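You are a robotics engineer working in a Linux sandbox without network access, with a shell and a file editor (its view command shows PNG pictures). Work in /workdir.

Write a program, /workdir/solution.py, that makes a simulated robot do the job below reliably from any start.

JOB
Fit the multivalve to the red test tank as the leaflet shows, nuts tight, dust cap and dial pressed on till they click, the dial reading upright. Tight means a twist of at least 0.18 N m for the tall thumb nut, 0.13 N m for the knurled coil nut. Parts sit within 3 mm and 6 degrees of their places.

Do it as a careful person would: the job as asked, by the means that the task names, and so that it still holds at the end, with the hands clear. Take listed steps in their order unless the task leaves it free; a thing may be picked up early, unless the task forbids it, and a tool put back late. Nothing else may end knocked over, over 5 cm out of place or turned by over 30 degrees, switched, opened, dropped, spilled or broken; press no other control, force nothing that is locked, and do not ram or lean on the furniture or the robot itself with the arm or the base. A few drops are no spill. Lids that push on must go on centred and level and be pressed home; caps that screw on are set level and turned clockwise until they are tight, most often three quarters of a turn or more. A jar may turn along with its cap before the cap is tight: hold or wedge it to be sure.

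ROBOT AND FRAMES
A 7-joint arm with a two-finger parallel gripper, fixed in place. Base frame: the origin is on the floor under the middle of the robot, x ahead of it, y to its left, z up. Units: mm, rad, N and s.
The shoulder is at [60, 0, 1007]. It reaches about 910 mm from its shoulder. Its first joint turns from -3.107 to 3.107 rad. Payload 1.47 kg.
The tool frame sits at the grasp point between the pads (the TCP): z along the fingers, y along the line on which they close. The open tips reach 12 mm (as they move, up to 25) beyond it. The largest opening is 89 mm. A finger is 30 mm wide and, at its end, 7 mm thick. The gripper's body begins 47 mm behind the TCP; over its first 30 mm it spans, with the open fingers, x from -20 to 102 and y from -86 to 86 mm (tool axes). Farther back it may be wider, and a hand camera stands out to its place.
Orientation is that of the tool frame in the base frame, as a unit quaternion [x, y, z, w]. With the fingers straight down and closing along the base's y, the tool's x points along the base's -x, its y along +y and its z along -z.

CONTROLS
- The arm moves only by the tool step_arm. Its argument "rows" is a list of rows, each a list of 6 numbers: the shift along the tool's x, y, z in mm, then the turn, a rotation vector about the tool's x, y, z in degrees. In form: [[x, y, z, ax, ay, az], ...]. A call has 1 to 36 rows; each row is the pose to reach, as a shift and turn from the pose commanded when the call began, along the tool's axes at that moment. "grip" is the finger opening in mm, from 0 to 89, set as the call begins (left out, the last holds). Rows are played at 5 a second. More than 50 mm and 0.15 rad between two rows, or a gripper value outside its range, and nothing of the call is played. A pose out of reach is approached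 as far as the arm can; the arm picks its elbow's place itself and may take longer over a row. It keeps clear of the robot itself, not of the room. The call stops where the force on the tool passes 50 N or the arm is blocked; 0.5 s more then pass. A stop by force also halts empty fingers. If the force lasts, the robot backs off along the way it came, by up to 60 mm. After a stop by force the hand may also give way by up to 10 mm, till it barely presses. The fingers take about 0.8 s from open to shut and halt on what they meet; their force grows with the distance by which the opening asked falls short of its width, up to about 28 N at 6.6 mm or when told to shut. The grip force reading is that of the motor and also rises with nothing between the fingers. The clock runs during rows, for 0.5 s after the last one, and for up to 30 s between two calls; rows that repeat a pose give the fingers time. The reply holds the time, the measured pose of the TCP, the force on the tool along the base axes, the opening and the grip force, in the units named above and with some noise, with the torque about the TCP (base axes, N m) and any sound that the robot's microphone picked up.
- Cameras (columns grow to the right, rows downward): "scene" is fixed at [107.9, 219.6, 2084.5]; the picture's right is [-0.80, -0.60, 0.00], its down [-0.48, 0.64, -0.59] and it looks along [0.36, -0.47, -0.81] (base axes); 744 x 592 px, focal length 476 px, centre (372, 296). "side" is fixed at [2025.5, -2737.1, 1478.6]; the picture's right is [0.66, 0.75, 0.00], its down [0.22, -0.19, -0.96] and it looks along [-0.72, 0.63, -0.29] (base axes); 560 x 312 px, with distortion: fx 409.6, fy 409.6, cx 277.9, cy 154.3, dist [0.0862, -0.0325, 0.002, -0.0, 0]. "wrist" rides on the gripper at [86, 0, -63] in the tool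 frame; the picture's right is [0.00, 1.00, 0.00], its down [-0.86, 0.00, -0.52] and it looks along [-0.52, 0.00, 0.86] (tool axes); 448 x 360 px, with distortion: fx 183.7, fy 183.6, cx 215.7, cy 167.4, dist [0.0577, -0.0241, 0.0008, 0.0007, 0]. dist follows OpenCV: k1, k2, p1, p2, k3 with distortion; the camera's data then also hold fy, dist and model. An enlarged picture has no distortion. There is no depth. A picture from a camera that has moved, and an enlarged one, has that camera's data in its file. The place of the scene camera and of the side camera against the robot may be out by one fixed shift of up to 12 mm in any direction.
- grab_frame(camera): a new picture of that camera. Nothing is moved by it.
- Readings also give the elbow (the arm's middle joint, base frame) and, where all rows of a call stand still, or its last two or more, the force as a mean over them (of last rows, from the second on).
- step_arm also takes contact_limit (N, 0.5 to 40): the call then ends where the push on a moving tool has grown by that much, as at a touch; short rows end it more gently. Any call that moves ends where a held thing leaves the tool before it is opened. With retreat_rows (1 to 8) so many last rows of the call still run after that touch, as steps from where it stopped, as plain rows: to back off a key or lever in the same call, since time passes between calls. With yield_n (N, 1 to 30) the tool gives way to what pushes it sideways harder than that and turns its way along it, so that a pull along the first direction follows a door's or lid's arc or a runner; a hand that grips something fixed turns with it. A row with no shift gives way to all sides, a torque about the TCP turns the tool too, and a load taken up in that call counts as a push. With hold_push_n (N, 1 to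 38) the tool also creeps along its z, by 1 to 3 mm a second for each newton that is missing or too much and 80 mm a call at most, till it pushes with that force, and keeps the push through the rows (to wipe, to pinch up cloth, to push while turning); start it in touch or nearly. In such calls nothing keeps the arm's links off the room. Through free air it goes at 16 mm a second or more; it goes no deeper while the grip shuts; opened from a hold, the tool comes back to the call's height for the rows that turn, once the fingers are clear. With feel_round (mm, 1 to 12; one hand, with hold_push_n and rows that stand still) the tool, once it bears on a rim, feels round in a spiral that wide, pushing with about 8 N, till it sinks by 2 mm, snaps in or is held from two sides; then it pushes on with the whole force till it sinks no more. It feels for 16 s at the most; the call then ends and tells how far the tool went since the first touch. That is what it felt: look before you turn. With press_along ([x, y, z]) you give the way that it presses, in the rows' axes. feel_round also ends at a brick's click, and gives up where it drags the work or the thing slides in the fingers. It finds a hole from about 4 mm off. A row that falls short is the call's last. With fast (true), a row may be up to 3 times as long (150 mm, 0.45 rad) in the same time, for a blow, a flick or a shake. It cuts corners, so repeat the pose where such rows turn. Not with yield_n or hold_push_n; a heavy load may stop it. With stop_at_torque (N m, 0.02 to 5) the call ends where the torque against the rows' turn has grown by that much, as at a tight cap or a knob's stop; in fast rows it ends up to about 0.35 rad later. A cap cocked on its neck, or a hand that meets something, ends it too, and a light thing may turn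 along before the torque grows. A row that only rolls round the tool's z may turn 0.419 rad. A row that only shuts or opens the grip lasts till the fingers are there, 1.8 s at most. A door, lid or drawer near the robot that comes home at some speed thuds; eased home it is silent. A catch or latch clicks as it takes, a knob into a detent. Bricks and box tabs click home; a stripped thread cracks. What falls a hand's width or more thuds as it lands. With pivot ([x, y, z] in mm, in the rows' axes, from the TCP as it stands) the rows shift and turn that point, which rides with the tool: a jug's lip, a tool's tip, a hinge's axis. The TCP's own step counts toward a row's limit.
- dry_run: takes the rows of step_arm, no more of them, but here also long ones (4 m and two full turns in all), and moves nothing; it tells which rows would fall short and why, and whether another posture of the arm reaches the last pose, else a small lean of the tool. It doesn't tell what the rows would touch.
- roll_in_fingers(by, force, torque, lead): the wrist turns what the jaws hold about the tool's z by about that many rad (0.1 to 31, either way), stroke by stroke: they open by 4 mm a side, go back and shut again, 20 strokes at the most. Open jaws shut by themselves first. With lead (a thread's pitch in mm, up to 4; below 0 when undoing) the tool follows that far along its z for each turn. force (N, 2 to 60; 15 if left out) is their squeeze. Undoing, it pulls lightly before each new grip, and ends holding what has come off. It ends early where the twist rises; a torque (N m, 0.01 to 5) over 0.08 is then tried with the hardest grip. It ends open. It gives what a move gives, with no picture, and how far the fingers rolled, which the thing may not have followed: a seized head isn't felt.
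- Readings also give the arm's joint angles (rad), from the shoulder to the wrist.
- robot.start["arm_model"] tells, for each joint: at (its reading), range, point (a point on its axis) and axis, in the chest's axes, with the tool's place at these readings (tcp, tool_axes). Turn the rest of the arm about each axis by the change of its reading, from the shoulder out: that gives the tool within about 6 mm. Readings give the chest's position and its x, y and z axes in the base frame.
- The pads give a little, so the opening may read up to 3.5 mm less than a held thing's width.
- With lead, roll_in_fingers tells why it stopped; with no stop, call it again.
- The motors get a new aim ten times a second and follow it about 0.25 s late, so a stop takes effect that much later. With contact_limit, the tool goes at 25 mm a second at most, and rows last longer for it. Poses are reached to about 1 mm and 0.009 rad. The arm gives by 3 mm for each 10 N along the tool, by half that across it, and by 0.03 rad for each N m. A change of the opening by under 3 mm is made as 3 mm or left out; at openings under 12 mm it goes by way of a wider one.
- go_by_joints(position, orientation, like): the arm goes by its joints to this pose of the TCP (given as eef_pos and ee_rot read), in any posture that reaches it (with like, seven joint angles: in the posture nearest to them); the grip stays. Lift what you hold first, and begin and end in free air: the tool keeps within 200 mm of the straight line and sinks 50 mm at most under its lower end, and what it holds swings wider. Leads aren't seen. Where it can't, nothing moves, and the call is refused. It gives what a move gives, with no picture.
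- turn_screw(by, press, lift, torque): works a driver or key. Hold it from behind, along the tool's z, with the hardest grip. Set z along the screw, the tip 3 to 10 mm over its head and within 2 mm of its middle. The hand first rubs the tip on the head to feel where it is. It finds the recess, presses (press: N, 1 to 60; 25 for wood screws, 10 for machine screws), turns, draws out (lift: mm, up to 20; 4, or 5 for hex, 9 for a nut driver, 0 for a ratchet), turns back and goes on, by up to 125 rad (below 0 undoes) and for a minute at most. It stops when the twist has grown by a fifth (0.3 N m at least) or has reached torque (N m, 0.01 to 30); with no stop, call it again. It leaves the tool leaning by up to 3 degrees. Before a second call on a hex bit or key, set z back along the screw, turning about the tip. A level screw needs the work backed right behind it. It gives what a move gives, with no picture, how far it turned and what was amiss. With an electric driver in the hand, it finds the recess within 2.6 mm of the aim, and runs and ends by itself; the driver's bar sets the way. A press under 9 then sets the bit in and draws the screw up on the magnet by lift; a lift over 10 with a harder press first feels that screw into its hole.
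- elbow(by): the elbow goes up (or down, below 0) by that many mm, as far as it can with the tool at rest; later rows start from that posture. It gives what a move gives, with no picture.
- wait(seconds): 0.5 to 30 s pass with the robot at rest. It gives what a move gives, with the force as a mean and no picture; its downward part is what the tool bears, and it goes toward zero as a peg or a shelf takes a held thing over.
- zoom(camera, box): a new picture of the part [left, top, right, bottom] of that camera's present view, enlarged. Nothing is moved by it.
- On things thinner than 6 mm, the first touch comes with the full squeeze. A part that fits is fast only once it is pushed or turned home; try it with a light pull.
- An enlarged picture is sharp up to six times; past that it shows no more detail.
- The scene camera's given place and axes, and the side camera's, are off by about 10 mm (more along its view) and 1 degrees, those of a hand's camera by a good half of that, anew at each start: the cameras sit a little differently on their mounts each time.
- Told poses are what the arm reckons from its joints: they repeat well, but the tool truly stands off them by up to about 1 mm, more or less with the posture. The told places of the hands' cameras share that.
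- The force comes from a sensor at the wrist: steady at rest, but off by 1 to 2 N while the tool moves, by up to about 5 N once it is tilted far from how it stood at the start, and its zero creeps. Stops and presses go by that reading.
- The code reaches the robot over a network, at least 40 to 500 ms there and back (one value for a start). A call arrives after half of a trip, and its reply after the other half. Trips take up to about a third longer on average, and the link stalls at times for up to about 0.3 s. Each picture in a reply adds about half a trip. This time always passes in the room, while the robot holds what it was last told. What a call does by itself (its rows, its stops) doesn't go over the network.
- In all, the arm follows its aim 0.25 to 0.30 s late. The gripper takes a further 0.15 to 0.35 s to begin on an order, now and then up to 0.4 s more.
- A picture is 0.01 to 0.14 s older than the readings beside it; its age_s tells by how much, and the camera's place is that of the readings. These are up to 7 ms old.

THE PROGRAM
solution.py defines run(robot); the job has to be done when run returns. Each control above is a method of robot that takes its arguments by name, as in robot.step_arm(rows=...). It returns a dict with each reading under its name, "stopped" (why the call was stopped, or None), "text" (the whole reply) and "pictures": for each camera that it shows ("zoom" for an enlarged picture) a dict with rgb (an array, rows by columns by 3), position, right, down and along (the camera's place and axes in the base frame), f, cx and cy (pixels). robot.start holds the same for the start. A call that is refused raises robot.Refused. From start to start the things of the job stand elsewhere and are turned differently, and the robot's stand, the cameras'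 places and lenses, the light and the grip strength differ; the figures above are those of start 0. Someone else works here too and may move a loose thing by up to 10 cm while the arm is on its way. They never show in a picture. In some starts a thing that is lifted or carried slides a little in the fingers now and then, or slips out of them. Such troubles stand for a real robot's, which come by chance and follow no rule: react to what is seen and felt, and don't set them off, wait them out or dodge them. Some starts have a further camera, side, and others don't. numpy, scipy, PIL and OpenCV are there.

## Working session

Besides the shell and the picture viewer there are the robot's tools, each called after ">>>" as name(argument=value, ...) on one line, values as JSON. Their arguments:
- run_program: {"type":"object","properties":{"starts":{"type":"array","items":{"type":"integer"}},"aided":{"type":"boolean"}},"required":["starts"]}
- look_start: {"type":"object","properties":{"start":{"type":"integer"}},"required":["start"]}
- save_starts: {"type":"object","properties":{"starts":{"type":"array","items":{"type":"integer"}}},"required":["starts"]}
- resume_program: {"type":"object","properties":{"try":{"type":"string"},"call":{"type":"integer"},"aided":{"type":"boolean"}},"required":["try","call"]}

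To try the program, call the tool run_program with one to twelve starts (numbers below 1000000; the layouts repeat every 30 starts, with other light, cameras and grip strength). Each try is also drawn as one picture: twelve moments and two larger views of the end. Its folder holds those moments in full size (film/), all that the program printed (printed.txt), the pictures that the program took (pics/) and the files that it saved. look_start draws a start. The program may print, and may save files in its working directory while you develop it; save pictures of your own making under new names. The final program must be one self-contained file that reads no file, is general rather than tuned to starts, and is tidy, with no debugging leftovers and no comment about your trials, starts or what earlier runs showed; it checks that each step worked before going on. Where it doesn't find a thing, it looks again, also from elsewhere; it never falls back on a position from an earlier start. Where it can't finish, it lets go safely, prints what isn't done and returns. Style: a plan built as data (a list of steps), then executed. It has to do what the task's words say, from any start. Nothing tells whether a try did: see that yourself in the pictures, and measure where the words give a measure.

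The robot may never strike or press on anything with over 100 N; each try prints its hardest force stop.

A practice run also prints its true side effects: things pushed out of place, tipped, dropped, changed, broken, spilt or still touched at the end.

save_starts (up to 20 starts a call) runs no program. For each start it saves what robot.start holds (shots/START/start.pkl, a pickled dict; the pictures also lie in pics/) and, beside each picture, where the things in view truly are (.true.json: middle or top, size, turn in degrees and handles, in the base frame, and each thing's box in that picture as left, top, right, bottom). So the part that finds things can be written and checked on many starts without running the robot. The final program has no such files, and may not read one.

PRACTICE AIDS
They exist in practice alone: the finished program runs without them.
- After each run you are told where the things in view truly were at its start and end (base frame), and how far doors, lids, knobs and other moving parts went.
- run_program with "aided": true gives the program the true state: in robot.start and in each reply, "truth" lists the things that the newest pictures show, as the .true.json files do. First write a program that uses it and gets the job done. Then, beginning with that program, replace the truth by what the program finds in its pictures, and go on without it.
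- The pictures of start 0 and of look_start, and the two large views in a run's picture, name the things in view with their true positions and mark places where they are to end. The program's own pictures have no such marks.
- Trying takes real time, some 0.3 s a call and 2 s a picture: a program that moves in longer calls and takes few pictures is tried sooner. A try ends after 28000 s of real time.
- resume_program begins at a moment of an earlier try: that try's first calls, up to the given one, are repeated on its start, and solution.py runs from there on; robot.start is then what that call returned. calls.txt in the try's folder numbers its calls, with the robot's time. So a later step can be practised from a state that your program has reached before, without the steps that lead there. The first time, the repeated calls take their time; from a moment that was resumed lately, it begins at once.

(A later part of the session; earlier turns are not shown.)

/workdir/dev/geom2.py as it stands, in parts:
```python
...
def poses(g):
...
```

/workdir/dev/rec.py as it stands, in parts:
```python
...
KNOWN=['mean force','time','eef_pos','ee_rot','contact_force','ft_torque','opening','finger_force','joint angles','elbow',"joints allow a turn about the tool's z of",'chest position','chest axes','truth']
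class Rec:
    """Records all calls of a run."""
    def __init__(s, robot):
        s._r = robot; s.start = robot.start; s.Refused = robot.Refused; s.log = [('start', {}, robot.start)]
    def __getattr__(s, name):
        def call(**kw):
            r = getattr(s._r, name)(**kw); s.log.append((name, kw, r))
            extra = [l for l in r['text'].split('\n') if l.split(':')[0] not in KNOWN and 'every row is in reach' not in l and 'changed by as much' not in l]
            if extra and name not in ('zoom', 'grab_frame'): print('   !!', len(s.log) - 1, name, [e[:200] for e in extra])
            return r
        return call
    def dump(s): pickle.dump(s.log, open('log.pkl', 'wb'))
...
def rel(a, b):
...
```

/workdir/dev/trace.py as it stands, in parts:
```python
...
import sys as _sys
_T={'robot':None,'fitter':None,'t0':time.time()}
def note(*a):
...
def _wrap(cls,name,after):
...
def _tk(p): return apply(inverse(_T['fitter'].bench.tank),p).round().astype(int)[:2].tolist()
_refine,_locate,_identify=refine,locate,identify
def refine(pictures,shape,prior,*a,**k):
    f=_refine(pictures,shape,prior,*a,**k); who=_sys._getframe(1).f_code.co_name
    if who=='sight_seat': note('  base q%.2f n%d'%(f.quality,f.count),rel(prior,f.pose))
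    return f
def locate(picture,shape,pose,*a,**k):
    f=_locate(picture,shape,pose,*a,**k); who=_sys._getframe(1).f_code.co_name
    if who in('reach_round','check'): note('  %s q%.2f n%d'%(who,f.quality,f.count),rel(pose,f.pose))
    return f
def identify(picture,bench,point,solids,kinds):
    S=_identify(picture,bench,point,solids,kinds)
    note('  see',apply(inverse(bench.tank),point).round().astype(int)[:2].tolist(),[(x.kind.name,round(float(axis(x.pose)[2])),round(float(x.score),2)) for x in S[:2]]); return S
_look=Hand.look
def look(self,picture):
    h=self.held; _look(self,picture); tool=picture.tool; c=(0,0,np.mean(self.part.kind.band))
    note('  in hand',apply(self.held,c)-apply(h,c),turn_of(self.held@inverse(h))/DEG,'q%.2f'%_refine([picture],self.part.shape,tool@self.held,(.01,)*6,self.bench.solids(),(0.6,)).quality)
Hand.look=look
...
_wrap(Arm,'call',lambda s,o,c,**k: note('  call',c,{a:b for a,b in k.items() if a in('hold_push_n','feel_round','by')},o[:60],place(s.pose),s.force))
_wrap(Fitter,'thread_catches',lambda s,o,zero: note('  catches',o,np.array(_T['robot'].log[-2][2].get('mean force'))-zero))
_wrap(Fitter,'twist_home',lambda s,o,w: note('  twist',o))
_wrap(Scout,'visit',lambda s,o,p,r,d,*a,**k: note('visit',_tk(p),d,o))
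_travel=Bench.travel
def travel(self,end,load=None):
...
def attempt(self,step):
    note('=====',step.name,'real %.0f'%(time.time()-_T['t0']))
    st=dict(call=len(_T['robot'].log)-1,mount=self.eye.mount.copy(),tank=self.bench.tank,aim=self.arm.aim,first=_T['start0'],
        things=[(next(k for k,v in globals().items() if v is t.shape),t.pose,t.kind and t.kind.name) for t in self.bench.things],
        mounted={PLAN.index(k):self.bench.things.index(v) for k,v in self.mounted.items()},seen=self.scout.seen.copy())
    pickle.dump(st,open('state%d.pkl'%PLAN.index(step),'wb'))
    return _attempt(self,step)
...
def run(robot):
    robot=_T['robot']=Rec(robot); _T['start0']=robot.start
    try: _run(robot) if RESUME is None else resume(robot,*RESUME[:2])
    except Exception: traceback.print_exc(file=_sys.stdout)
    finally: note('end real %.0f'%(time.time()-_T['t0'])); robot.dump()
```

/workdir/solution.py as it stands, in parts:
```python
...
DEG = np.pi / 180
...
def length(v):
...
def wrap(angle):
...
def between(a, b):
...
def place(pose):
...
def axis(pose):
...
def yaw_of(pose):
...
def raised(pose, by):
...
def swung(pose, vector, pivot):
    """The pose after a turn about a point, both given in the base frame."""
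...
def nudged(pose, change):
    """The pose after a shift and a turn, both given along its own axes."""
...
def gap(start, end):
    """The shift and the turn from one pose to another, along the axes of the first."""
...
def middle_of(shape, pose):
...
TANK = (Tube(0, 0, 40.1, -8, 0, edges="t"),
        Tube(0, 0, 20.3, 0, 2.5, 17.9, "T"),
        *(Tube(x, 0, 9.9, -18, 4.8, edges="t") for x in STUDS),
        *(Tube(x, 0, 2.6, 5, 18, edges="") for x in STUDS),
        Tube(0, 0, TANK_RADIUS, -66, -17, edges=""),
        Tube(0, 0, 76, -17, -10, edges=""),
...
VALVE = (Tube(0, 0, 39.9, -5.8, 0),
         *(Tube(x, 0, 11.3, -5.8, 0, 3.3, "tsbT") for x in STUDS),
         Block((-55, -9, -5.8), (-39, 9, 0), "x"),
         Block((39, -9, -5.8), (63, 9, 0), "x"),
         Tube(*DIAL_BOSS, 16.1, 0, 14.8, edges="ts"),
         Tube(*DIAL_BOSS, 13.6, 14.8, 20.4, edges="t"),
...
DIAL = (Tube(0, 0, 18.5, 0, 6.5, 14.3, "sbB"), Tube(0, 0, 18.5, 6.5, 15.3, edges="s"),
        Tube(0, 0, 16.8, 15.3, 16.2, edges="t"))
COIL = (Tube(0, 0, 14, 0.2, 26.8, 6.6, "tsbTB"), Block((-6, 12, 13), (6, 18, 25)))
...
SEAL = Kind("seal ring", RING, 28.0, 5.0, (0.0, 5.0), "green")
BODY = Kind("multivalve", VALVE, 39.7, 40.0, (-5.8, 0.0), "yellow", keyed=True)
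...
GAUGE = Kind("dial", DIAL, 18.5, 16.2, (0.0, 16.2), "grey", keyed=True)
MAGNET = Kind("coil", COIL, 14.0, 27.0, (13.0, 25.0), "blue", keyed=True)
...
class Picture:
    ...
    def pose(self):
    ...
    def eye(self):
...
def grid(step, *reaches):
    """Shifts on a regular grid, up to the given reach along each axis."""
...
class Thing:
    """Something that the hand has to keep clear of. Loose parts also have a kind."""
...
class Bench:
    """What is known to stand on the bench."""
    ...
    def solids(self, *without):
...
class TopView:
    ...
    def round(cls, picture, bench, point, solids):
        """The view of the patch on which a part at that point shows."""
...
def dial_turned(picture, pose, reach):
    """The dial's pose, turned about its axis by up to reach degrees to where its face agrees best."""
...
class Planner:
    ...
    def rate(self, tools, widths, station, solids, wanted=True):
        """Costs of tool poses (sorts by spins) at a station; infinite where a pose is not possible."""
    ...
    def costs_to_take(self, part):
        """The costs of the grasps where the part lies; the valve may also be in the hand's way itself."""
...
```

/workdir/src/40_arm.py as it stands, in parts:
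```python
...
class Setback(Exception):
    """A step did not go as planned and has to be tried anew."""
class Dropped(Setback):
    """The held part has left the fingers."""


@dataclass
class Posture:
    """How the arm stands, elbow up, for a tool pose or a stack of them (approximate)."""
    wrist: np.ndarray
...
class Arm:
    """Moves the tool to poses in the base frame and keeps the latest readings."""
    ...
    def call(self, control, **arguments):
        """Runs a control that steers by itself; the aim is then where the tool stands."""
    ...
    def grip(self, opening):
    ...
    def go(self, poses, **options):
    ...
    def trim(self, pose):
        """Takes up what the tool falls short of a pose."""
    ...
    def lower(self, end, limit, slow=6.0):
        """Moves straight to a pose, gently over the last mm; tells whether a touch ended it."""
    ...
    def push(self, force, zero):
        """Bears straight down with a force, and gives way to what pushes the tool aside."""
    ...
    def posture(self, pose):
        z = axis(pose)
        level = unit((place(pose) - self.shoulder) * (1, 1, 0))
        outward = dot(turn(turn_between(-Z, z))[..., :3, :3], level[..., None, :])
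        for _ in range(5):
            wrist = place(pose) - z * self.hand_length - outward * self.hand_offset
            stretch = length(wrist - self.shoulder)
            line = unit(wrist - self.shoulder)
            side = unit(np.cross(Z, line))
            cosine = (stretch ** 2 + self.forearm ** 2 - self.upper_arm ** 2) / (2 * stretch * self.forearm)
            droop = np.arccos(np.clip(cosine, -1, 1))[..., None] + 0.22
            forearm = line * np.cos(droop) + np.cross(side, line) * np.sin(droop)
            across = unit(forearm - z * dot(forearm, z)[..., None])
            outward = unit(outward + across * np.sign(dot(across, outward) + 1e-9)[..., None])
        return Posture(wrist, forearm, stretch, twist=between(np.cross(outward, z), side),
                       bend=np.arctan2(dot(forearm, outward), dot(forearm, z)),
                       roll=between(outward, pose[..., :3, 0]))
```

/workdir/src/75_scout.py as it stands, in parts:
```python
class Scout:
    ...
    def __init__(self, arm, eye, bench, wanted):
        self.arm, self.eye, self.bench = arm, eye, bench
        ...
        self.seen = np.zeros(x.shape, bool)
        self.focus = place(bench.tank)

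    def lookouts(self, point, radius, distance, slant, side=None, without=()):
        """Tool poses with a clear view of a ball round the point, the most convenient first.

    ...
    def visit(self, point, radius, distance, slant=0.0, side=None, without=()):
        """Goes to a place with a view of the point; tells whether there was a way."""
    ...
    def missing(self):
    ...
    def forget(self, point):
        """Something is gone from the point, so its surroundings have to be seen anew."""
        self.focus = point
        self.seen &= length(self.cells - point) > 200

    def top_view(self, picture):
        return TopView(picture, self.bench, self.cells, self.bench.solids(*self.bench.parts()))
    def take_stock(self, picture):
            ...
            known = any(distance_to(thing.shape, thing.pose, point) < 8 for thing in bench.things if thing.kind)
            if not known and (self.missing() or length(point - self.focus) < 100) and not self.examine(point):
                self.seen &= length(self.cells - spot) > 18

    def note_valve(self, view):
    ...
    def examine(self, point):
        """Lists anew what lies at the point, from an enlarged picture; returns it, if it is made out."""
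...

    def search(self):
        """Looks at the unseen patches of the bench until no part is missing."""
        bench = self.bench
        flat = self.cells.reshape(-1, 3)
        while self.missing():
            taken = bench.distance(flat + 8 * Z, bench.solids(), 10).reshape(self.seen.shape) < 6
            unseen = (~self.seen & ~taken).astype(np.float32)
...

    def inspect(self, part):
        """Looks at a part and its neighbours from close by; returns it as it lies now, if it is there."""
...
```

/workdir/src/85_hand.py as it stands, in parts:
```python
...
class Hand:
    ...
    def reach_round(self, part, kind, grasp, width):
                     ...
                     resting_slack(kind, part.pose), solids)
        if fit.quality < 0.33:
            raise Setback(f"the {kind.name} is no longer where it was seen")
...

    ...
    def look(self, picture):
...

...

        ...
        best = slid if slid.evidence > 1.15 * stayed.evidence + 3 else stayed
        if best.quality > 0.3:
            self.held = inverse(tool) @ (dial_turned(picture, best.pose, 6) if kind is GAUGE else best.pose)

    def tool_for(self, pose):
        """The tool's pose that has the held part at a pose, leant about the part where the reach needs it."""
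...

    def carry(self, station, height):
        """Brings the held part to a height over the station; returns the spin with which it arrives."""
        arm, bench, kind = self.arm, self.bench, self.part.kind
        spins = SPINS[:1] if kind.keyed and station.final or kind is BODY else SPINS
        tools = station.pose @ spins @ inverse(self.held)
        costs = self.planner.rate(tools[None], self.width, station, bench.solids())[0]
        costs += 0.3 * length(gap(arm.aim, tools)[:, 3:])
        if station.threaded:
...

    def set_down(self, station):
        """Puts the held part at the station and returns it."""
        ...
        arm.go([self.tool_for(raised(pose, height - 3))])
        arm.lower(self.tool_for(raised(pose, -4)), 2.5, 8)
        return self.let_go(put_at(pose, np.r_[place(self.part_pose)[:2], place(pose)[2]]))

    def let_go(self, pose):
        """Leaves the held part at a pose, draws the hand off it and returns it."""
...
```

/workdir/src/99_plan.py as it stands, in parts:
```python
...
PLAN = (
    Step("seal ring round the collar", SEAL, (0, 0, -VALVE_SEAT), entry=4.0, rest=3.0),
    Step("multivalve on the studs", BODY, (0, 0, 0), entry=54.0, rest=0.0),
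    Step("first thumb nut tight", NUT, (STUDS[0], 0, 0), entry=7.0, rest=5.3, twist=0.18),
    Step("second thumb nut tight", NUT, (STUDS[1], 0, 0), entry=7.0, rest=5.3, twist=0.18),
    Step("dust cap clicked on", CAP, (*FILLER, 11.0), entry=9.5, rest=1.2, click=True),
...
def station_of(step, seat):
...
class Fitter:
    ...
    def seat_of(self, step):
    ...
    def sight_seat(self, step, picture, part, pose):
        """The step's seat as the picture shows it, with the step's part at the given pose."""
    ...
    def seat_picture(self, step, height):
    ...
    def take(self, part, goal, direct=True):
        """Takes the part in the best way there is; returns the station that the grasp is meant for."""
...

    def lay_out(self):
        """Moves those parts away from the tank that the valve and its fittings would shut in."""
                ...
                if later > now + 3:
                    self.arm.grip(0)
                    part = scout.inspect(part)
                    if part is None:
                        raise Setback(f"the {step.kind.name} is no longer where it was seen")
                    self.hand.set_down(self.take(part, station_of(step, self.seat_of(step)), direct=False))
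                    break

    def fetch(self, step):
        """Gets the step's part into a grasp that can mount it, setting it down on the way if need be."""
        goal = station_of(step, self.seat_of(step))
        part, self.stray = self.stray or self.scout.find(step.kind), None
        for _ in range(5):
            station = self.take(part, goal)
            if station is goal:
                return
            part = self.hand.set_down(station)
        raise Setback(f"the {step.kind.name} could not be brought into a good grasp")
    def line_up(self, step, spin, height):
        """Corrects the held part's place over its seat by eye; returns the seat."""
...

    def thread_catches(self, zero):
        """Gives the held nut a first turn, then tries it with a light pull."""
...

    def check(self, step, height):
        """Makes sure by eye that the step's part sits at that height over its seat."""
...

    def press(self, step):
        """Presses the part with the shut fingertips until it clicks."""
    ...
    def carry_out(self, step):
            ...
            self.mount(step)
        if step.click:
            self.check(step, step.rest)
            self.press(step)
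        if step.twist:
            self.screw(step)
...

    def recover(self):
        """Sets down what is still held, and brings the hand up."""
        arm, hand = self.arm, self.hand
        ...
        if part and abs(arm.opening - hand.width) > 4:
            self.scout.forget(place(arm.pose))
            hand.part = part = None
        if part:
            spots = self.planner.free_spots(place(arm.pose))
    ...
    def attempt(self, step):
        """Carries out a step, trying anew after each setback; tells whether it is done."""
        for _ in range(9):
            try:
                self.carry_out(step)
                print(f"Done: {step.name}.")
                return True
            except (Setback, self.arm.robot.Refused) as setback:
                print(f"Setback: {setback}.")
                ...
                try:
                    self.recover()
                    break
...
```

```bash
cd /workdir && python3 - <<'EOF'
import re
def sub(path, old, new, count=1):
    s=open(path).read()
    assert s.count(old)>=1, (path, old[:60])
    open(path,'w').write(s.replace(old,new) if count==0 else s.replace(old,new,count))

# ---- scout
p='src/75_scout.py'
sub(p,"""        self.focus = place(bench.tank)

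    def lookouts""","""        self.focus = place(bench.tank)
        self.dismissed = []

    def lookouts""")
sub(p,"""        self.seen &= length(self.cells - point) > 200
""","""        self.seen &= length(self.cells - point) > 200
        self.dismissed = [other for other in self.dismissed if length(other - point) > 60]
""")
sub(p,"""            if not known and (self.missing() or length(point - self.focus) < 100) and not self.examine(point):
                self.seen &= length(self.cells - spot) > 18
""","""            doubts = sum(length(point - other) < 20 for other in self.dismissed)
            if known or doubts > 1 or not (self.missing() or length(point - self.focus) < 100):
                continue
            if not self.examine(point):
                self.dismissed.append(point)
                self.seen &= (length(self.cells - spot) > 18) | (doubts > 0)
""")
sub(p,"""    def search(self):
        \"\"\"Looks at the unseen patches of the bench until no part is missing.\"\"\"
        bench = self.bench
        flat = self.cells.reshape(-1, 3)
        while self.missing():
""","""    def search(self, done):
        \"\"\"Looks at the unseen patches of the bench, those near the focus first, until done.\"\"\"
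        bench = self.bench
        flat = self.cells.reshape(-1, 3)
        for _ in range(16):
            if done():
                return
""")
sub(p,"""        for _ in range(5):
            self.arm.grip(0)
            self.search()
            parts = self.bench.parts([kind])
            if not parts:
                self.seen[:] = False
            elif part := self.inspect(parts[0]):
                return part
            else:
                self.forget(parts[0].middle)
        raise Setback(f"the {kind.name} was not found")
""","""        self.arm.grip(0)
        surveys = 2
        for _ in range(6):
            self.search(lambda: self.bench.parts([kind]))
            listed = min(self.bench.parts([kind]), key=lambda part: length(part.middle - self.focus), default=None)
            if listed is None:
                surveys -= 1
                if not surveys:
                    break
                self.seen[:], self.dismissed = False, []
            elif part := self.inspect(listed):
                return part
            else:
                self.forget(listed.middle)
        raise Missing(f"the {kind.name} was not found")
""")
sub('src/40_arm.py','''    """The held part has left the fingers."""
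''','''    """The held part has left the fingers."""


class Missing(Setback):
    """A part is nowhere to be seen."""
''')

# ---- hand
p='src/85_hand.py'
sub(p,"if fit.quality < 0.33:","if fit.quality < 0.45:")
sub(p,"if best.quality > 0.3:","if best.quality > 0.45:")
sub(p,'''    def carry(self, station, height):
        """Brings the held part to a height over the station; returns the spin with which it arrives."""
''','''    def carry(self, station, height):
        """Brings the held part to a height over the station; returns the spin with which it arrives.

        A part that has slid may let the fingertips touch down first, so those poses only cost more.
        """
''')
sub(p,"""        costs = self.planner.rate(tools[None], self.width, station, bench.solids())[0]
        costs += 0.3""","""        costs = (self.planner.rate(raised(tools, [[0], [5]]), self.width, station, bench.solids()) + [[0], [15]]).min(0)
        costs += 0.3""")
sub(p,"arm.lower(self.tool_for(raised(pose, -4)), 2.5, 8)","arm.lower(self.tool_for(raised(pose, -9)), 2.5, 13)")

# ---- plan
p='src/99_plan.py'
s=open(p).read()
a=s.index("    def lay_out(self):"); b=s.index("    def fetch(self, step):")
s=s[:a]+'''    def shut_in(self):
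        """A step and its part, if the valve and its fittings would leave too little room to take that."""
        bench = self.bench
        for index, step in list(enumerate(PLAN))[2:]:
            fittings = [Thing(earlier.kind.shape, self.seat_of(earlier)) for earlier in PLAN[1:index]]
            for part in bench.parts([step.kind]):
                if length(part.middle - place(bench.tank)) < 180:
                    now = self.planner.costs_to_take(part).min()
                    bench.things += fittings
                    later = self.planner.costs_to_take(part).min()
                    del bench.things[-len(fittings):]
                    if later > now + 3:
                        return step, part
        return None, None

    def lay_out(self):
        """Finds all parts, and moves those away from the tank that would be shut in."""
        for _ in range(6):
            self.arm.grip(0)
            self.scout.search(lambda: not self.scout.missing())
            step, part = self.shut_in()
            if part is None:
                return
            if part := self.scout.inspect(part):
                self.hand.set_down(self.take(part, station_of(step, self.seat_of(step)), direct=False))

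'''+s[b:]
a=s.index("    def thread_catches(self, zero):"); b=s.index("    def check(self, step, height):")
s=s[:a]+'''    def feel_in(self):
        """Feels round with the held part; tells whether it has sunk into something or is held by it."""
        arm = self.arm
        down = (-arm.pose[2, :3]).round(3).tolist()
        found = arm.call("step_arm", rows=[[0] * 6] * 3, hold_push_n=6, feel_round=3, press_along=down)
        arm.call("step_arm", rows=[[0] * 6] * 5, hold_push_n=1, press_along=down)
        return any(word in found for word in ("sank", "snap", "two sides"))

    def start_thread(self, zero):
        """Gives the held nut a first turn on its thread."""
        arm = self.arm
        arm.push(3.0, zero)
        nut = self.hand.part_pose
        stroke = min(2.6, 2.7 - arm.reply["joint angles"][6])
        turns = swung(arm.aim, np.outer(np.linspace(0, stroke, 20), -axis(nut)), place(nut))
        arm.step([*turns, turns[-1]], loaded=True, stop_at_torque=0.15)
        arm.push(1.0, zero)

    def put_on(self, step):
        """Brings the held part over its seat and down onto it; tells whether it has gone on."""
        arm, hand = self.arm, self.hand
        station, hover = station_of(step, self.seat_of(step)), step.entry + 10
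        spin = hand.carry(station, hover - (place(station.pose) - place(self.seat_of(step)))[2])
        seat = self.line_up(step, spin, hover)
        tool = hand.tool_for(raised(seat @ spin, step.entry + 3))
        arm.go([tool], stride=5)
        arm.trim(tool)
        zero = arm.force

        def above_rest():
            return (place(hand.part_pose) - place(seat))[2] - step.rest

        self.last_seat = step
        arm.lower(raised(arm.aim, step.rest - step.entry - 10), 3.0, 13)
        if step.kind is SEAL or (above_rest() < 2.2 and not step.twist):
            return True
        held = self.feel_in()
        if above_rest() < (4.0 if held and step.kind is not BODY else 2.2) and (held or not step.twist):
            if step.twist:
                self.start_thread(zero)
            return True
        arm.go([hand.tool_for(raised(hand.part_pose, hover - step.rest - above_rest()))], stride=10)
        return False

    def note_mounted(self, step, part):
        part.kind, part.pose, self.mounted[step] = None, raised(self.seat_of(step), step.rest), part
        self.scout.wanted.remove(step.kind)

    def mount(self, step):
        """Puts the held part on its seat and lets it go."""
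        hand, part = self.hand, self.hand.part
        self.arm.sounds.clear()
        if not any(self.put_on(step) for _ in range(3)):
            raise Setback(f"the {step.kind.name} does not go on")
        self.note_mounted(step, part)
        hand.let_go(part.pose)

'''+s[b:]
s=s.replace("        self.last_seat = step\n","")
a=s.index("    def check(self, step, height):"); b=s.index("    def press(self, step):")
s=s[:a]+'''    def check(self, step, highest):
        """Makes sure by eye that the step's part sits on its seat, or over it by up to a height."""
        kind, part, best = step.kind, self.mounted[step], None
        for side in (None, 0.0, 2.1, -2.1):
            seat = self.seat_of(step)
            if side is not None and not self.scout.visit(place(seat) + 10 * Z, 60, 170, 30 * DEG, side, without=[part]):
                continue
            picture = self.seat_picture(step, highest)
            seat = self.sight_seat(step, picture, part, raised(seat, highest))
            fit = locate(picture, kind.shape, raised(seat, highest / 2), grid(0.75, 3, 3, 1.5 + highest / 2),
                         (2, 2, 1.5, 0.04, 0.04, 0.05 * (kind in (BODY, MAGNET))), self.bench.solids(part))
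            error = gap(seat, dial_turned(picture, fit.pose, 12) if kind is GAUGE else fit.pose)
            fit.pose = nudged(self.seat_of(step), error)
            error[2] -= np.clip(error[2], 0, highest)
            if fit.quality > 0.45 and length(error[:3]) < 2.5 and length(error[3:]) < 4 * DEG:
                part.pose = fit.pose
                return
            best = fit if best is None or fit.quality > best.quality else best
        del self.mounted[step]
        self.scout.wanted.append(kind)
        part.kind, part.pose = kind, best.pose
        if best.quality > 0.45:
            self.stray = part
        else:
            self.bench.things.remove(part)
            self.scout.forget(place(seat))
        raise Setback(f"the {kind.name} does not sit right")

'''+s[b:]
s=s.replace("""        if step.click:
            self.check(step, step.rest)
            self.press(step)
""","""        if step.click or step.twist:
            self.check(step, step.rest)
        if step.click:
            self.press(step)
""")
s=s.replace('''    def recover(self):
        """Sets down what is still held, and brings the hand up."""''','''    def recover(self, step):
        """Sets down what is still held, and brings the hand up. A part lost over its seat may be on it."""''')
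s=s.replace("""            self.scout.forget(place(arm.pose))
            hand.part = part = None
""","""            if part.kind is step.kind and length((place(hand.part_pose) - place(self.seat_of(step)))[:2]) < 12:
                self.note_mounted(step, part)
                self.bench.things.append(part)
            self.scout.forget(place(arm.pose))
            hand.part = part = None
""")
s=s.replace("self.recover()","self.recover(step)")
s=s.replace("""        for _ in range(9):
            try:
                self.carry_out(step)
                print(f"Done: {step.name}.")
                return True
""","""        for _ in range(8):
            try:
                self.carry_out(step)
                print(f"Done: {step.name}.")
                return True
            except Missing as setback:
                print(f"Setback: {setback}.")
                break
""")
open(p,'w').write(s)

# ---- dev
p='dev/rec.py'
sub(p,"""            r = getattr(s._r, name)(**kw); s.log.append((name, kw, r))
""","""            if len(s.log) > LIMITS[0] or time.time() - s.t0 > LIMITS[1]: raise SystemError('dev abort')
            r = getattr(s._r, name)(**kw)
            s.log.append((name, kw, r if name in ('zoom', 'grab_frame') else {k: v for k, v in r.items() if k != 'pictures'}))
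""")
sub(p,"s._r = robot;","s._r = robot; s.t0 = time.time();")
sub(p,"class Rec:","LIMITS=[800,1500]\nclass Rec:")
p='dev/trace.py'
s=open(p).read()
s=s.replace("""_wrap(Fitter,'thread_catches',lambda s,o,zero: note('  catches',o,np.array(_T['robot'].log[-2][2].get('mean force'))-zero))
""","")
s=s.replace("""_refine,_locate,_identify=refine,locate,identify
""","""_refine,_locate,_identify=refine,locate,identify
def terr(shape,pose,tool=None):
    if shape in(VALVE,TANK): return ''
    tr=next((x[2].get('truth') for x in _T['robot'].log[::-1] if x[0]=='zoom'),None)
    if not tr: return ''
    m=middle_of(shape,pose); o=min(tr,key=lambda o:length(np.array(o['centre'])-m)); d=np.array(o['centre'])-m
    if tool is not None: d=d@tool[:3,:3]
    return 'TRUE-EST %s tilt %d/%.0f'%(d.round(1),o['tilt'],between(axis(pose),Z)/DEG)+(' yaw %.0f'%(wrap(o['yaw']*DEG-yaw_of(pose))/DEG) if shape in(DIAL,COIL) else '')
""")
s=s.replace("rel(pose,f.pose))\n    return f\ndef identify","rel(pose,f.pose).round(1),terr(shape,f.pose))\n    return f\ndef identify")
s=s.replace("self.bench.solids(),(0.6,)).quality)","self.bench.solids(),(0.6,)).quality,terr(self.part.shape,tool@self.held,tool))\n    _T['looks'].append(dict(k=len(_T['robot'].log)-1,kind=self.part.kind.name,before=h,after=self.held,solids=[(next(k for k,v in globals().items() if v is a),b) for a,b in self.bench.solids()]))")
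s=s.replace("'t0':time.time()}","'t0':time.time(),'looks':[]}")
s=s.replace("robot.dump()","robot.dump(); pickle.dump(dict(looks=_T['looks'],mount=_T['fitter'].eye.mount if hasattr(_T['fitter'],'eye') else None),open('meta.pkl','wb'))")
s=s.replace("    st=dict(call=","    _T['fitter']=self\n    st=dict(call=")
s=s.replace("_travel=Bench.travel","""_follow=Arm.follow
def follow(self,poses,*a,**k):
    o=_follow(self,poses,*a,**k)
    if o=='it fell short': note('  SHORT',rel(poses[-1],self.pose),'at',place(self.pose),self.reply['joint angles'],self.force)
    return o
Arm.follow=follow
_travel=Bench.travel""")
s=s.replace("""    note('  see',apply""","""    if S and S[0].score>1.0: note('  see',apply""")
open(p,'w').write(s)
EOF
python3 dev/build.py dev/rec.py dev/trace.py && python3 -c "
import solution"
```

```text
(no output)
```

>>> run_program(starts=[5,1], aided=true)

```text
start 5: the program ran to its end; ended at 396 s after 251 calls; force stops 1, the hardest at 51 N; side effects: none; picture: runs/029_start5/film.png
truly, at the start (base frame, mm): seal ring middle [677.0, 23.0, 753.0], turned -4.0 degrees; multivalve middle [754.0, 180.0, 799.0], turned 0.0 degrees; valve coil middle [574.0, 287.0, 754.0], turned -11.0 degrees; tall thumb nut middle [389.0, 243.0, 753.0], turned -124.0 degrees; tall thumb nut middle [600.0, -27.0, 753.0], turned -109.0 degrees; dust cap middle [764.0, -3.0, 748.0], turned -132.0 degrees; level dial middle [462.0, 9.0, 748.0], turned 16.0 degrees; knurled coil nut middle [410.0, 76.0, 747.0], turned 1.0 degrees; multivalve leaflet middle [550.0, 448.0, 873.0], turned -2.0 degrees
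truly, at the end (base frame, mm): seal ring middle [541.0, 140.0, 812.0], turned -6.0 degrees; multivalve middle [544.0, 140.0, 810.0], turned -1.0 degrees; valve coil middle [574.0, 287.0, 754.0], turned -11.0 degrees; tall thumb nut middle [392.0, 287.0, 752.0], turned -112.0 degrees; tall thumb nut middle [478.0, 140.0, 844.0], turned -174.0 degrees; dust cap middle [764.0, -3.0, 748.0], turned -132.0 degrees; level dial middle [462.0, 9.0, 748.0], turned 16.0 degrees; knurled coil nut middle [410.0, 76.0, 747.0], turned 1.0 degrees; multivalve leaflet middle [550.0, 448.0, 873.0], turned -2.0 degrees
6, 17, 18, 19, 20, 21, 22 (row 14: the arm would meet the robot's body; short by 7.0 mm and 0.14 rad; another posture of the arm reaches the last pose)"]
[231 t367]   no travel dry_run would fall short: row 14, 15, 16, 17, 18, 19, 20, 21, 22 (row 14: the arm would meet the robot's body; short by 7.0 mm and 0.14 rad; another posture o
[231 t367]   no way 41.7
Setback: there is no way to take the thumb nut.
   !! 232 step_arm ['stops so far: 1, the hardest at 51 N']
   !! 233 step_arm ['stops so far: 1, the hardest at 51 N']
   !! 235 step_arm ['stops so far: 1, the hardest at 51 N']
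[235 t373] visit [-147, 146] 170 True
[238 t373]   see [-147, 146] [('thumb nut', 0, 1.6), ('thumb nut', -1, 1.26)]
[238 t373] take thumb nut [-147, 147] lean 52 w25 -> ([-159, 119], 1)
   !! 239 step_arm ['stops so far: 1, the hardest at 51 N']
   !! 240 dry_run ["would fall short: row 13, 14, 15, 16, 17, 18, 19, 20, 21, 22 (row 13: the arm would meet the robot's body; short by 5.0 mm and 0.087 rad; another posture of the arm reaches the last pose)"]
[240 t378]   no travel dry_run would fall short: row 13, 14, 15, 16, 17, 18, 19, 20, 21, 22 (row 13: the arm would meet the robot's body; short by 5.0 mm and 0.087 rad; another post
[240 t378]   no way 41.7
Setback: there is no way to take the thumb nut.
   !! 241 step_arm ['stops so far: 1, the hardest at 51 N']
   !! 242 step_arm ['stops so far: 1, the hardest at 51 N']
   !! 244 step_arm ['stops so far: 1, the hardest at 51 N']
[244 t384] visit [-147, 147] 170 True
[246 t384]   see [-147, 147] [('thumb nut', 0, 1.66), ('thumb nut', -1, 1.27)]
[246 t384] take thumb nut [-147, 146] lean 52 w25 -> ([-159, 119], 1)
   !! 247 step_arm ['stops so far: 1, the hardest at 51 N']
   !! 248 dry_run ["would fall short: row 14, 15, 16, 17, 18, 19, 20, 21, 22 (row 14: the arm would meet the robot's body; short by 7.0 mm and 0.14 rad; another posture of the arm reaches the last pose)"]
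[248 t388]   no travel dry_run would fall short: row 14, 15, 16, 17, 18, 19, 20, 21, 22 (row 14: the arm would meet the robot's body; short by 7.0 mm and 0.14 rad; another posture o
[248 t388]   no way 40.9
Setback: there is no way to take the thumb nut.
   !! 249 step_arm ['stops so far: 1, the hardest at 51 N']
Not done: first thumb nut tight, second thumb nut tight, dust cap clicked on, dial clicked on upright, coil on its post, coil nut tight
   !! 251 step_arm ['stops so far: 1, the hardest at 51 N']
[251 t396] visit [0, 0] 300 True
[251 t396] end real 445

start 1: the program ran to its end; ended at 365 s after 223 calls; force stops 0; side effects: none; picture: runs/029_start1/film.png
truly, at the start (base frame, mm): seal ring middle [677.0, -79.0, 753.0], turned -36.0 degrees; multivalve middle [837.0, -17.0, 799.0], turned -45.0 degrees; valve coil middle [570.0, 202.0, 754.0], turned -118.0 degrees; tall thumb nut middle [603.0, 264.0, 753.0], turned -180.0 degrees; tall thumb nut middle [571.0, -66.0, 753.0], turned 98.0 degrees; dust cap middle [785.0, -73.0, 748.0], turned 60.0 degrees; level dial middle [513.0, 48.0, 748.0], turned 108.0 degrees; knurled coil nut middle [760.0, -173.0, 747.0], turned 81.0 degrees
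truly, at the end (base frame, mm): multivalve middle [661.0, 104.0, 810.0], turned -45.0 degrees; valve coil middle [570.0, 202.0, 754.0], turned -118.0 degrees; tall thumb nut middle [536.0, 293.0, 752.0], turned -18.0 degrees; tall thumb nut middle [576.0, -50.0, 753.0], turned -141.0 degrees; dust cap middle [785.0, -73.0, 748.0], turned 60.0 degrees; level dial middle [513.0, 48.0, 748.0], turned 108.0 degrees; knurled coil nut middle [760.0, -173.0, 747.0], turned 81.0 degrees; multivalve leaflet middle [898.0, 255.0, 873.0], turned -41.0 degrees
there is no way to take the thumb nut.
[204 t338] visit [-218, 49] 170 True
[206 t338]   see [-218, 49] [('thumb nut', 0, 1.87), ('thumb nut', -1, 1.34)]
[206 t338] take thumb nut [-218, 49] lean 36 w25 -> ([-219, 47], 1)
   !! 208 dry_run ['would fall short: row 13, 14, 15, 16, 17, 18 (row 13: joint 1 at its end (1 is at the shoulder); short by 8.0 mm and 0.122 rad; another posture of the arm reaches the last pose)']
[208 t342]   no travel dry_run would fall short: row 13, 14, 15, 16, 17, 18 (row 13: joint 1 at its end (1 is at the shoulder); short by 8.0 mm and 0.122 rad; another posture of the
[208 t342]   no way 41.1
[208 t342] take thumb nut [-218, 49] lean 51 w25 -> ([-219, 47], 1)
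   !! 210 dry_run ['would fall short: row 19, 20, 21, 22, 23, 24, 25, 26, 27, 28, 29, 30 (row 19: joint 1 at its end (1 is at the shoulder); short by 4.0 mm and 0.035 rad; another posture of the arm reaches the last pose']
[210 t344]   no travel dry_run would fall short: row 19, 20, 21, 22, 23, 24, 25, 26, 27, 28, 29, 30 (row 19: joint 1 at its end (1 is at the shoulder); short by 4.0 mm and 0.035 rad
[210 t344]   no way 41.1
Setback: there is no way to take the thumb nut.
[214 t351] visit [-218, 49] 170 True
[216 t351]   see [-218, 49] [('thumb nut', 0, 1.85), ('thumb nut', -1, 1.31)]
[216 t351] take thumb nut [-218, 49] lean 36 w25 -> ([-219, 47], 1)
   !! 218 dry_run ['would fall short: row 13, 14, 15, 16, 17, 18 (row 13: joint 1 at its end (1 is at the shoulder); short by 8.0 mm and 0.122 rad; another posture of the arm reaches the last pose)']
[218 t355]   no travel dry_run would fall short: row 13, 14, 15, 16, 17, 18 (row 13: joint 1 at its end (1 is at the shoulder); short by 8.0 mm and 0.122 rad; another posture of the
[218 t355]   no way 40.7
[218 t355] take thumb nut [-218, 49] lean 51 w25 -> ([-219, 47], 1)
   !! 220 dry_run ['would fall short: row 20, 21, 22, 23, 24, 25, 26, 27, 28, 29, 30 (row 20: joint 1 at its end (1 is at the shoulder); short by 6.0 mm and 0.14 rad; another posture of the arm reaches the last pose)']
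[220 t357]   no travel dry_run would fall short: row 20, 21, 22, 23, 24, 25, 26, 27, 28, 29, 30 (row 20: joint 1 at its end (1 is at the shoulder); short by 6.0 mm and 0.14 rad; ano
[220 t357]   no way 40.7
Setback: there is no way to take the thumb nut.
Not done: first thumb nut tight, second thumb nut tight, dust cap clicked on, dial clicked on upright, coil on its post, coil nut tight
[223 t365] visit [0, 0] 300 True
[223 t365] end real 359
```

```bash
cd /workdir && sed -i "s/and 'changed by as much' not in l\]/and 'changed by as much' not in l and 'stops so far' not in l]/" dev/rec.py && cat > dev/pr.sh <<'EOF'
R=$(ls -d /workdir/runs/$1* | tail -1); grep -v '!!.*stopped in row\|stops so far\|!!.*dry_run' $R/printed.txt | sed 's/"stopped in row.*"//; s/  */ /g; s/\[ /[/g' | cut -c1-${4:-200} | sed -n "${2:-1},${3:-60}p"
EOF
sh dev/pr.sh 029_start5 9 110
```

```text
[23 t30] ===== seal ring round the collar real 45
[26 t50] visit [-102, -28] 250 True
[28 t50] see [-128, -62] [('coil nut', 1, 1.78), ('thumb nut', -1, 1.37)]
[31 t61] visit [137, -116] 170 True
[33 t61] see [137, -116] [('seal ring', 1, 1.76), ('seal ring', 1, 1.43)]
[33 t61] take seal ring [139, -117] lean 0 w12 -> goal
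[38 t68] reach_round q0.61 n274 [-0.8 1.7 0.1 0.6 0.4 0. ] TRUE-EST [0.2 -0.3 -1.1] tilt 0/1
[40 t71] lower True left [0.32 -0.27 1.45] dF [-0.2 -0.2 0.6]
[42 t74] took 11.5
[45 t78] in hand [0.11 -0.77 -0.4 ] [0.3 -1.29 0. ] q0.60 TRUE-EST [0.1 -0.6 1.1] tilt 1/1
[45 t78] base q0.75 n96 [0.81 0.45 0.23 -0. 0. -0. ]
[47 t81] trim [-0.01 -0.18 0.23 0.07 0.2 0.23]
[48 t82] lower True left [-0. 0.45 8.52] dF [-0.4 0.2 0.6]
[50 t86] let go [0, 0]
[51 t86] base q0.77 n137 [0.02 0.6 0.6 0.04 0.09 -0. ]
[51 t86] check q0.75 n274 [0.8 -0.4 0.7 0. 0.4 0. ] TRUE-EST [-0.6 0.7 -2.1] tilt 0/1
Done: seal ring round the collar.
[51 t86] ===== multivalve on the studs real 89
[54 t92] visit [214, 41] 230 True
[55 t92] take multivalve [214, 41] lean 7 w79 -> goal
[60 t100] reach_round q0.67 n468 [-1.7 0.7 0.2 -0.3 0.6 0.1] 
[62 t105] lower False left [0.1 0.17 -0.02] dF [0. 0.2 0.3]
[64 t109] took 79.2
[67 t113] in hand [0.93 -0.18 -0.66] [0.15 0.57 0.43] q0.61 
[67 t113] base q0.72 n96 [0.56 0.3 -0.05 -0. 0.01 0.13]
[71 t118] trim [-0.06 -0.16 0.28 -0.03 0.1 -0.23]
[72 t121] lower True left [-0.36 -0.33 15.12] dF [-0.3 -0.3 -0.3]
 !! 73 step_arm ['the tool went since the first touch: [-1.2, -0.6, -0.3]']
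[73 t139] call step_arm {'hold_push_n': 6, 'feel_round': 3} [549.7 141.3 830.7] [-1.02 -0.17 -0.79]
[74 t141] call step_arm {'hold_push_n': 1} [549.7 141.3 830.7] [0.07 0.76 -4.8 ]
[76 t145] let go [4, 0]
[77 t145] base q0.84 n44 [0.7 0.43 -0.06 -0.01 0.01 -0. ]
[77 t145] check q0.71 n458 [-0.1 0.1 0.6 -0.6 0.3 -0.7] 
Done: multivalve on the studs.
[77 t145] ===== first thumb nut tight real 162
[80 t151] visit [60, -167] 170 True
[84 t151] see [60, -167] [('thumb nut', 0, 1.86), ('thumb nut', -1, 1.15)]
[84 t151] take thumb nut [62, -167] lean 37 w25 -> ([33, -169], 1)
[89 t162] reach_round q0.79 n211 [0. 1.6 -1.7 0.2 -0.2 -0. ] TRUE-EST [1.4 2.2 -0. ] tilt 90/90
[91 t166] lower False left [-0.21 -0.08 0.3 ] dF [-0.3 -0.3 0.1]
[93 t169] took 25.2
[96 t176] in hand [-0.43 -0.03 -0.02] [-0. 0.62 -0. ] q0.72 TRUE-EST [1.5 -2. -1.9] tilt 0/1
[98 t179] lower True left [0.96 0.3 6.36] dF [0.1 0.1 -0.1]
[100 t183] let go [34, -169]
[100 t183] take thumb nut [34, -169] lean 0 w25 -> goal
[105 t188] reach_round q0.69 n275 [-2.7 1.4 0. 0.1 -0.2 0. ] TRUE-EST [1. 0.3 -0.8] tilt 0/0
[107 t191] lower False left [-0.84 0.26 -0.4 ] dF [-0.1 0.2 0.3]
[109 t194] took 25.5
[112 t200] in hand [-2.02 -0.87 1.37] [0.37 1.86 -0.01] q0.76 TRUE-EST [3.2 1.4 -0.6] tilt 1/1
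[112 t200] base q0.70 n259 [-0.4 -0. -0.23 0.09 0.01 0.2 ]
[114 t203] trim [-0.15 -0.12 0.15 0.09 0.13 -0.17]
[115 t205] lower True left [0.27 0.1 6.28] dF [0. 0.6 0.4]
 !! 116 step_arm ['the tool went since the first touch: [-1.4, -3.8, -1.6]']
[116 t222] call step_arm {'hold_push_n': 6, 'feel_round': 3} [477.8 139. 874.4] [0.01 0.18 5.59]
[117 t224] call step_arm {'hold_push_n': 1} [477.8 138.9 874.4] [8.17 3.63 0.65]
[118 t225] SHORT [-2.3 -0.16 9.04 0.16 -0.59 -0.16] at [477. 136.5 879.8] [-1.124, 0.663, 1.595, 2.22, -0.785, 1.121, -0.396] [11.1 2.9 -16.5]
Setback: the arm did not get through: it fell short.
Setback: the part slipped out of the fingers.
[124 t234] visit [-153, 105] 170 True
[126 t234] see [54, -168] [('thumb nut', 0, 1.19), ('dial', 0, 0.9)]
[134 t234] see [-153, 105] [('thumb nut', 0, 1.85), ('thumb nut', 1, 1.19)]
[134 t234] take thumb nut [-152, 103] lean 0 w25 -> ([-174, 110], 0)
[139 t246] reach_round q0.65 n291 [0.1 0.3 -0.4 0.1 -0.3 -0. ] TRUE-EST [1.1 0.7 0.3] tilt 90/90
[141 t250] lower False left [0.6 -0.27 -0.2 ] dF [-0.1 -0.1 0.7]
[143 t252] took 25.5
[146 t255] in hand [-0.27 -0.59 0.07] [-0. -0.01 0.06] q0.64 TRUE-EST [1.5 0.3 0.1] tilt 89/90
[148 t258] lower True left [-0.29 0.33 8.85] dF [-0.3 -0.4 0.7]
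[150 t261] let go [-159, 119]
[150 t261] take thumb nut [-159, 119] lean 38 w25 -> ([-159, 119], 1)
[155 t265] reach_round q0.75 n211 [0. -1.7 -1.3 -0.6 -0.4 -0. ] TRUE-EST [2.2 0.7 -0. ] tilt 90/90
[157 t269] lower False left [0.02 -0.48 -0.05] dF [0.4 0. 0.4]
[159 t272] took 24.9
[162 t276] in hand [-2.94 -0.36 2.33] [0.03 -2.6 0.04] q0.76 TRUE-EST [4.6 -0.8 -4.4] tilt 1/3
[164 t280] lower True left [0.64 0.36 2.91] dF [-1.1 -0.1 0.9]
[166 t284] let go [-159, 120]
[166 t284] take thumb nut [-159, 120] lean 0 w25 -> goal
[171 t290] reach_round q0.69 n275 [-0.2 1.3 -0. -0. -0.4 -0. ] TRUE-EST [-0.3 -0.8 -0.8] tilt 0/0
[173 t293] lower False left [0.3 -0.52 -0.46] dF [-0.1 0.1 0.2]
[175 t296] took 24.9
[177 t300] SHORT [9.02 -12.43 -0.98 2.1 1.13 -0.7 ] at [467.7 153. 888.6] [-2.054, -0.806, 1.936, 1.688, -2.335, -1.267, 1.524] [-20.69 18.97 6.53]
Setback: the arm did not get through: it fell short.
[182 t306] in hand [0. 0. 0.] [0. 0. -0.] q0.20 TRUE-EST [27.1 0.5 -8.9] tilt 47/1
[184 t310] lower True left [-1.74 2.72 1.48] dF [0. 0. 0.2]
[186 t314] let go [-161, 122]
[189 t318] visit [-161, 122] 170 True
[193 t318] see [-146, 145] [('thumb nut', 0, 1.63), ('thumb nut', -1, 1.31)]
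[198 t318] see [-147, 147] [('thumb nut', 0, 1.65), ('thumb nut', -1, 1.27)]
[198 t318] take thumb nut [-147, 146] lean 53 w25 -> ([-159, 119], 1)
[200 t329] no travel dry_run would fall short: row 13, 14, 15, 16, 17, 18, 19, 20, 21, 22, 23 (row 13: the arm would meet the robot's body; short by 6.0 mm and 0.087 rad; another 
[200 t329] no way 41.2
Setback: there is no way to take the thumb nut.
[204 t335] visit [-147, 146] 170 True
[210 t335] see [229, -113] [('dial', 0, 1.15), ('coil nut', 0, 1.04)]
[212 t335] see [-147, 146] [('thumb nut', 0, 1.63), ('thumb nut', -1, 1.22)]
[212 t335] take thumb nut [-147, 146] lean 52 w25 -> ([-159, 119], 1)
[214 t345] no travel dry_run would fall short: row 14, 15, 16, 17, 18, 19, 20, 21, 22 (row 14: the arm would meet the robot's body; short by 7.0 mm and 0.14 rad; another posture o
[214 t345] no way 40.9
Setback: there is no way to take the thumb nut.
[218 t352] visit [-147, 146] 170 True
[221 t352] see [-147, 146] [('thumb nut', 0, 1.61), ('thumb nut', -1, 1.21)]
[221 t352] take thumb nut [-147, 147] lean 52 w25 -> ([-159, 119], 1)
[223 t357] no travel dry_run would fall short: row 13, 14, 15, 16, 17, 18, 19, 20, 21, 22 (row 13: the arm would meet the robot's body; short by 5.0 mm and 0.087 rad; another post
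```

```bash
cd /workdir && sh dev/pr.sh 029_start1 1 75
```

```text
[17 t36] see [269, -124] [('coil nut', 1, 1.84), ('coil nut', 0, 1.42)]
[18 t36] see [-131, 6] [('coil', 1, 2.2), ('coil', 0, 1.49)]
[19 t36] see [63, -187] [('thumb nut', 0, 1.75), ('thumb nut', -1, 1.03)]
[20 t36] see [-152, 74] [('thumb nut', 0, 1.8), ('thumb nut', -1, 1.29)]
[21 t36] see [219, -37] [('dust cap', 1, 2.05), ('dust cap', -1, 1.83)]
[22 t36] see [163, -119] [('seal ring', 1, 1.74), ('seal ring', 1, 1.28)]
[22 t36] see [146, -118] [('ring stand', 1, 1.63)]
[24 t36] see [89, -47] [('coil nut', 1, 1.03), ('dial', 0, 1.01)]
[24 t36] ===== seal ring round the collar real 52
[27 t59] visit [-52, -98] 250 True
[29 t59] see [-63, -143] [('dial', 1, 1.97), ('thumb nut', 0, 1.14)]
[32 t72] visit [146, -118] 170 True
[34 t72] see [146, -118] [('seal ring', 1, 1.79), ('dial', 0, 1.53)]
[34 t72] take seal ring [143, -118] lean 0 w12 -> goal
[39 t80] reach_round q0.60 n271 [-0.8 -0.6 0.2 0.6 0.5 -0. ] TRUE-EST [1. 0.1 -1.4] tilt 0/1
[41 t84] lower False left [0.37 -0.15 0.34] dF [-0.1 -0.1 0.3]
[43 t87] took 10.3
[46 t92] in hand [-0.15 0.4 0.04] [-0.12 0.32 0. ] q0.53 TRUE-EST [-0.1 -1.2 2.1] tilt 4/0
[46 t92] base q0.82 n130 [-0.04 -0.19 0.59 0.01 0.08 -0.07]
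[51 t98] trim [0.45 0.19 0.13 -0.04 -0.44 0.27]
[52 t100] lower True left [0.16 0.22 7.86] dF [-0.4 -0.2 0.7]
[54 t104] let go [0, 0]
[55 t104] base q0.89 n170 [0.22 0.14 0.78 0.03 0.13 -0.12]
[55 t104] check q0.80 n273 [0.6 -0.2 0.9 0.4 0. -0. ] TRUE-EST [0.6 1.1 -2.7] tilt 0/0
Done: seal ring round the collar.
[55 t104] ===== multivalve on the studs real 106
[58 t110] visit [216, 40] 230 True
[60 t110] take multivalve [216, 40] lean 22 w79 -> goal
[65 t118] reach_round q0.77 n460 [-1.1 -3.5 -0. 0. -0.1 0. ] 
[67 t124] lower False left [0.33 0.03 0.32] dF [0. 0. 0.2]
Setback: the part slipped out of the fingers.
[73 t136] visit [224, 106] 250 True
[77 t141] visit [216, 36] 230 True
[79 t141] take multivalve [216, 36] lean 23 w79 -> goal
[84 t149] reach_round q0.77 n460 [-1. 0.5 0. -0.1 0. 0.1] 
[86 t155] lower False left [0.62 -0.17 -0.17] dF [0.2 -0.2 0.6]
[88 t159] took 80.1
[91 t164] in hand [0.02 1.3 -1.13] [0.06 0.64 0.22] q0.74 
[91 t164] base q0.94 n80 [0.21 -0.76 0.03 0. 0.01 0.11]
[96 t170] trim [0.18 -0.22 0.58 -0.16 -0.08 -0.14]
[97 t174] lower True left [-0.15 0.39 8.53] dF [0.2 0.2 0.6]
[99 t179] let go [4, 0]
[100 t179] base q0.67 n35 [0.05 0.25 -0.01 -0. -0. -0. ]
[100 t179] check q0.73 n455 [-0. -0.7 -0.2 0. 0.3 0.1] 
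Done: multivalve on the studs.
[100 t179] ===== first thumb nut tight real 173
[103 t187] visit [61, -184] 170 True
[105 t187] see [61, -184] [('thumb nut', 0, 1.87), ('thumb nut', -1, 1.46)]
[105 t187] take thumb nut [57, -183] lean 38 w25 -> ([33, -169], 1)
[110 t198] reach_round q0.80 n211 [0.2 -0.3 -0.3 0.7 -0.5 -0. ] TRUE-EST [1.3 -1.2 0. ] tilt 90/90
[112 t202] lower False left [0.16 0.72 -0.28] dF [-0.1 -0.1 0.2]
[114 t205] took 25.5
Setback: the part slipped out of the fingers.
[120 t219] visit [-150, 74] 170 True
[124 t219] see [-130, 6] [('coil', 1, 2.21), ('coil', 0, 1.36)]
[125 t219] see [-150, 74] [('thumb nut', 0, 1.9), ('thumb nut', 1, 1.25)]
[125 t219] take thumb nut [-149, 76] lean 0 w25 -> ([-207, 34], 0)
[130 t231] reach_round q0.73 n290 [0.1 -0.9 -1.4 0.2 -0.2 0. ] TRUE-EST [1.5 0.9 -0.1] tilt 90/90
[132 t235] lower False left [-0.26 -0.07 0.22] dF [-0.2 0. -0.1]
[134 t238] took 25.5
Setback: the part slipped out of the fingers.
[140 t248] visit [-192, 68] 250 True
[142 t248] see [61, -170] [('thumb nut', 0, 1.86), ('thumb nut', -1, 1.2)]
[143 t248] see [-184, 37] [('thumb nut', 0, 1.36), ('thumb nut', -1, 1.28)]
[145 t256] visit [-183, 38] 170 True
[148 t256] see [-129, 8] [('coil', 1, 2.24), ('coil', 0, 1.66)]
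[149 t256] see [-183, 38] [('thumb nut', 0, 1.84), ('thumb nut', -1, 1.24)]
[149 t256] take thumb nut [-185, 36] lean 1 w25 -> ([-207, 34], 0)
[154 t268] reach_round q0.56 n290 [-0. -0.9 -1.2 1.3 -0.5 0. ] TRUE-EST [1.9 1.3 -1.5] tilt 84/89
[156 t272] lower False left [-0.22 0.13 0.04] dF [0. -0.3 0.1]
[158 t275] took 25.5
[161 t279] in hand [0.25 -0.17 0.17] [0. 3.67 0.07] q0.77 TRUE-EST [1.9 0.4 0.2] tilt 85/86
[163 t282] lower True left [0.33 0.13 9.03] dF [-0.1 0. 1.1]
[165 t286] let go [-219, 47]
[165 t286] take thumb nut [-219, 47] lean 38 w25 -> ([-219, 47], 1)
```

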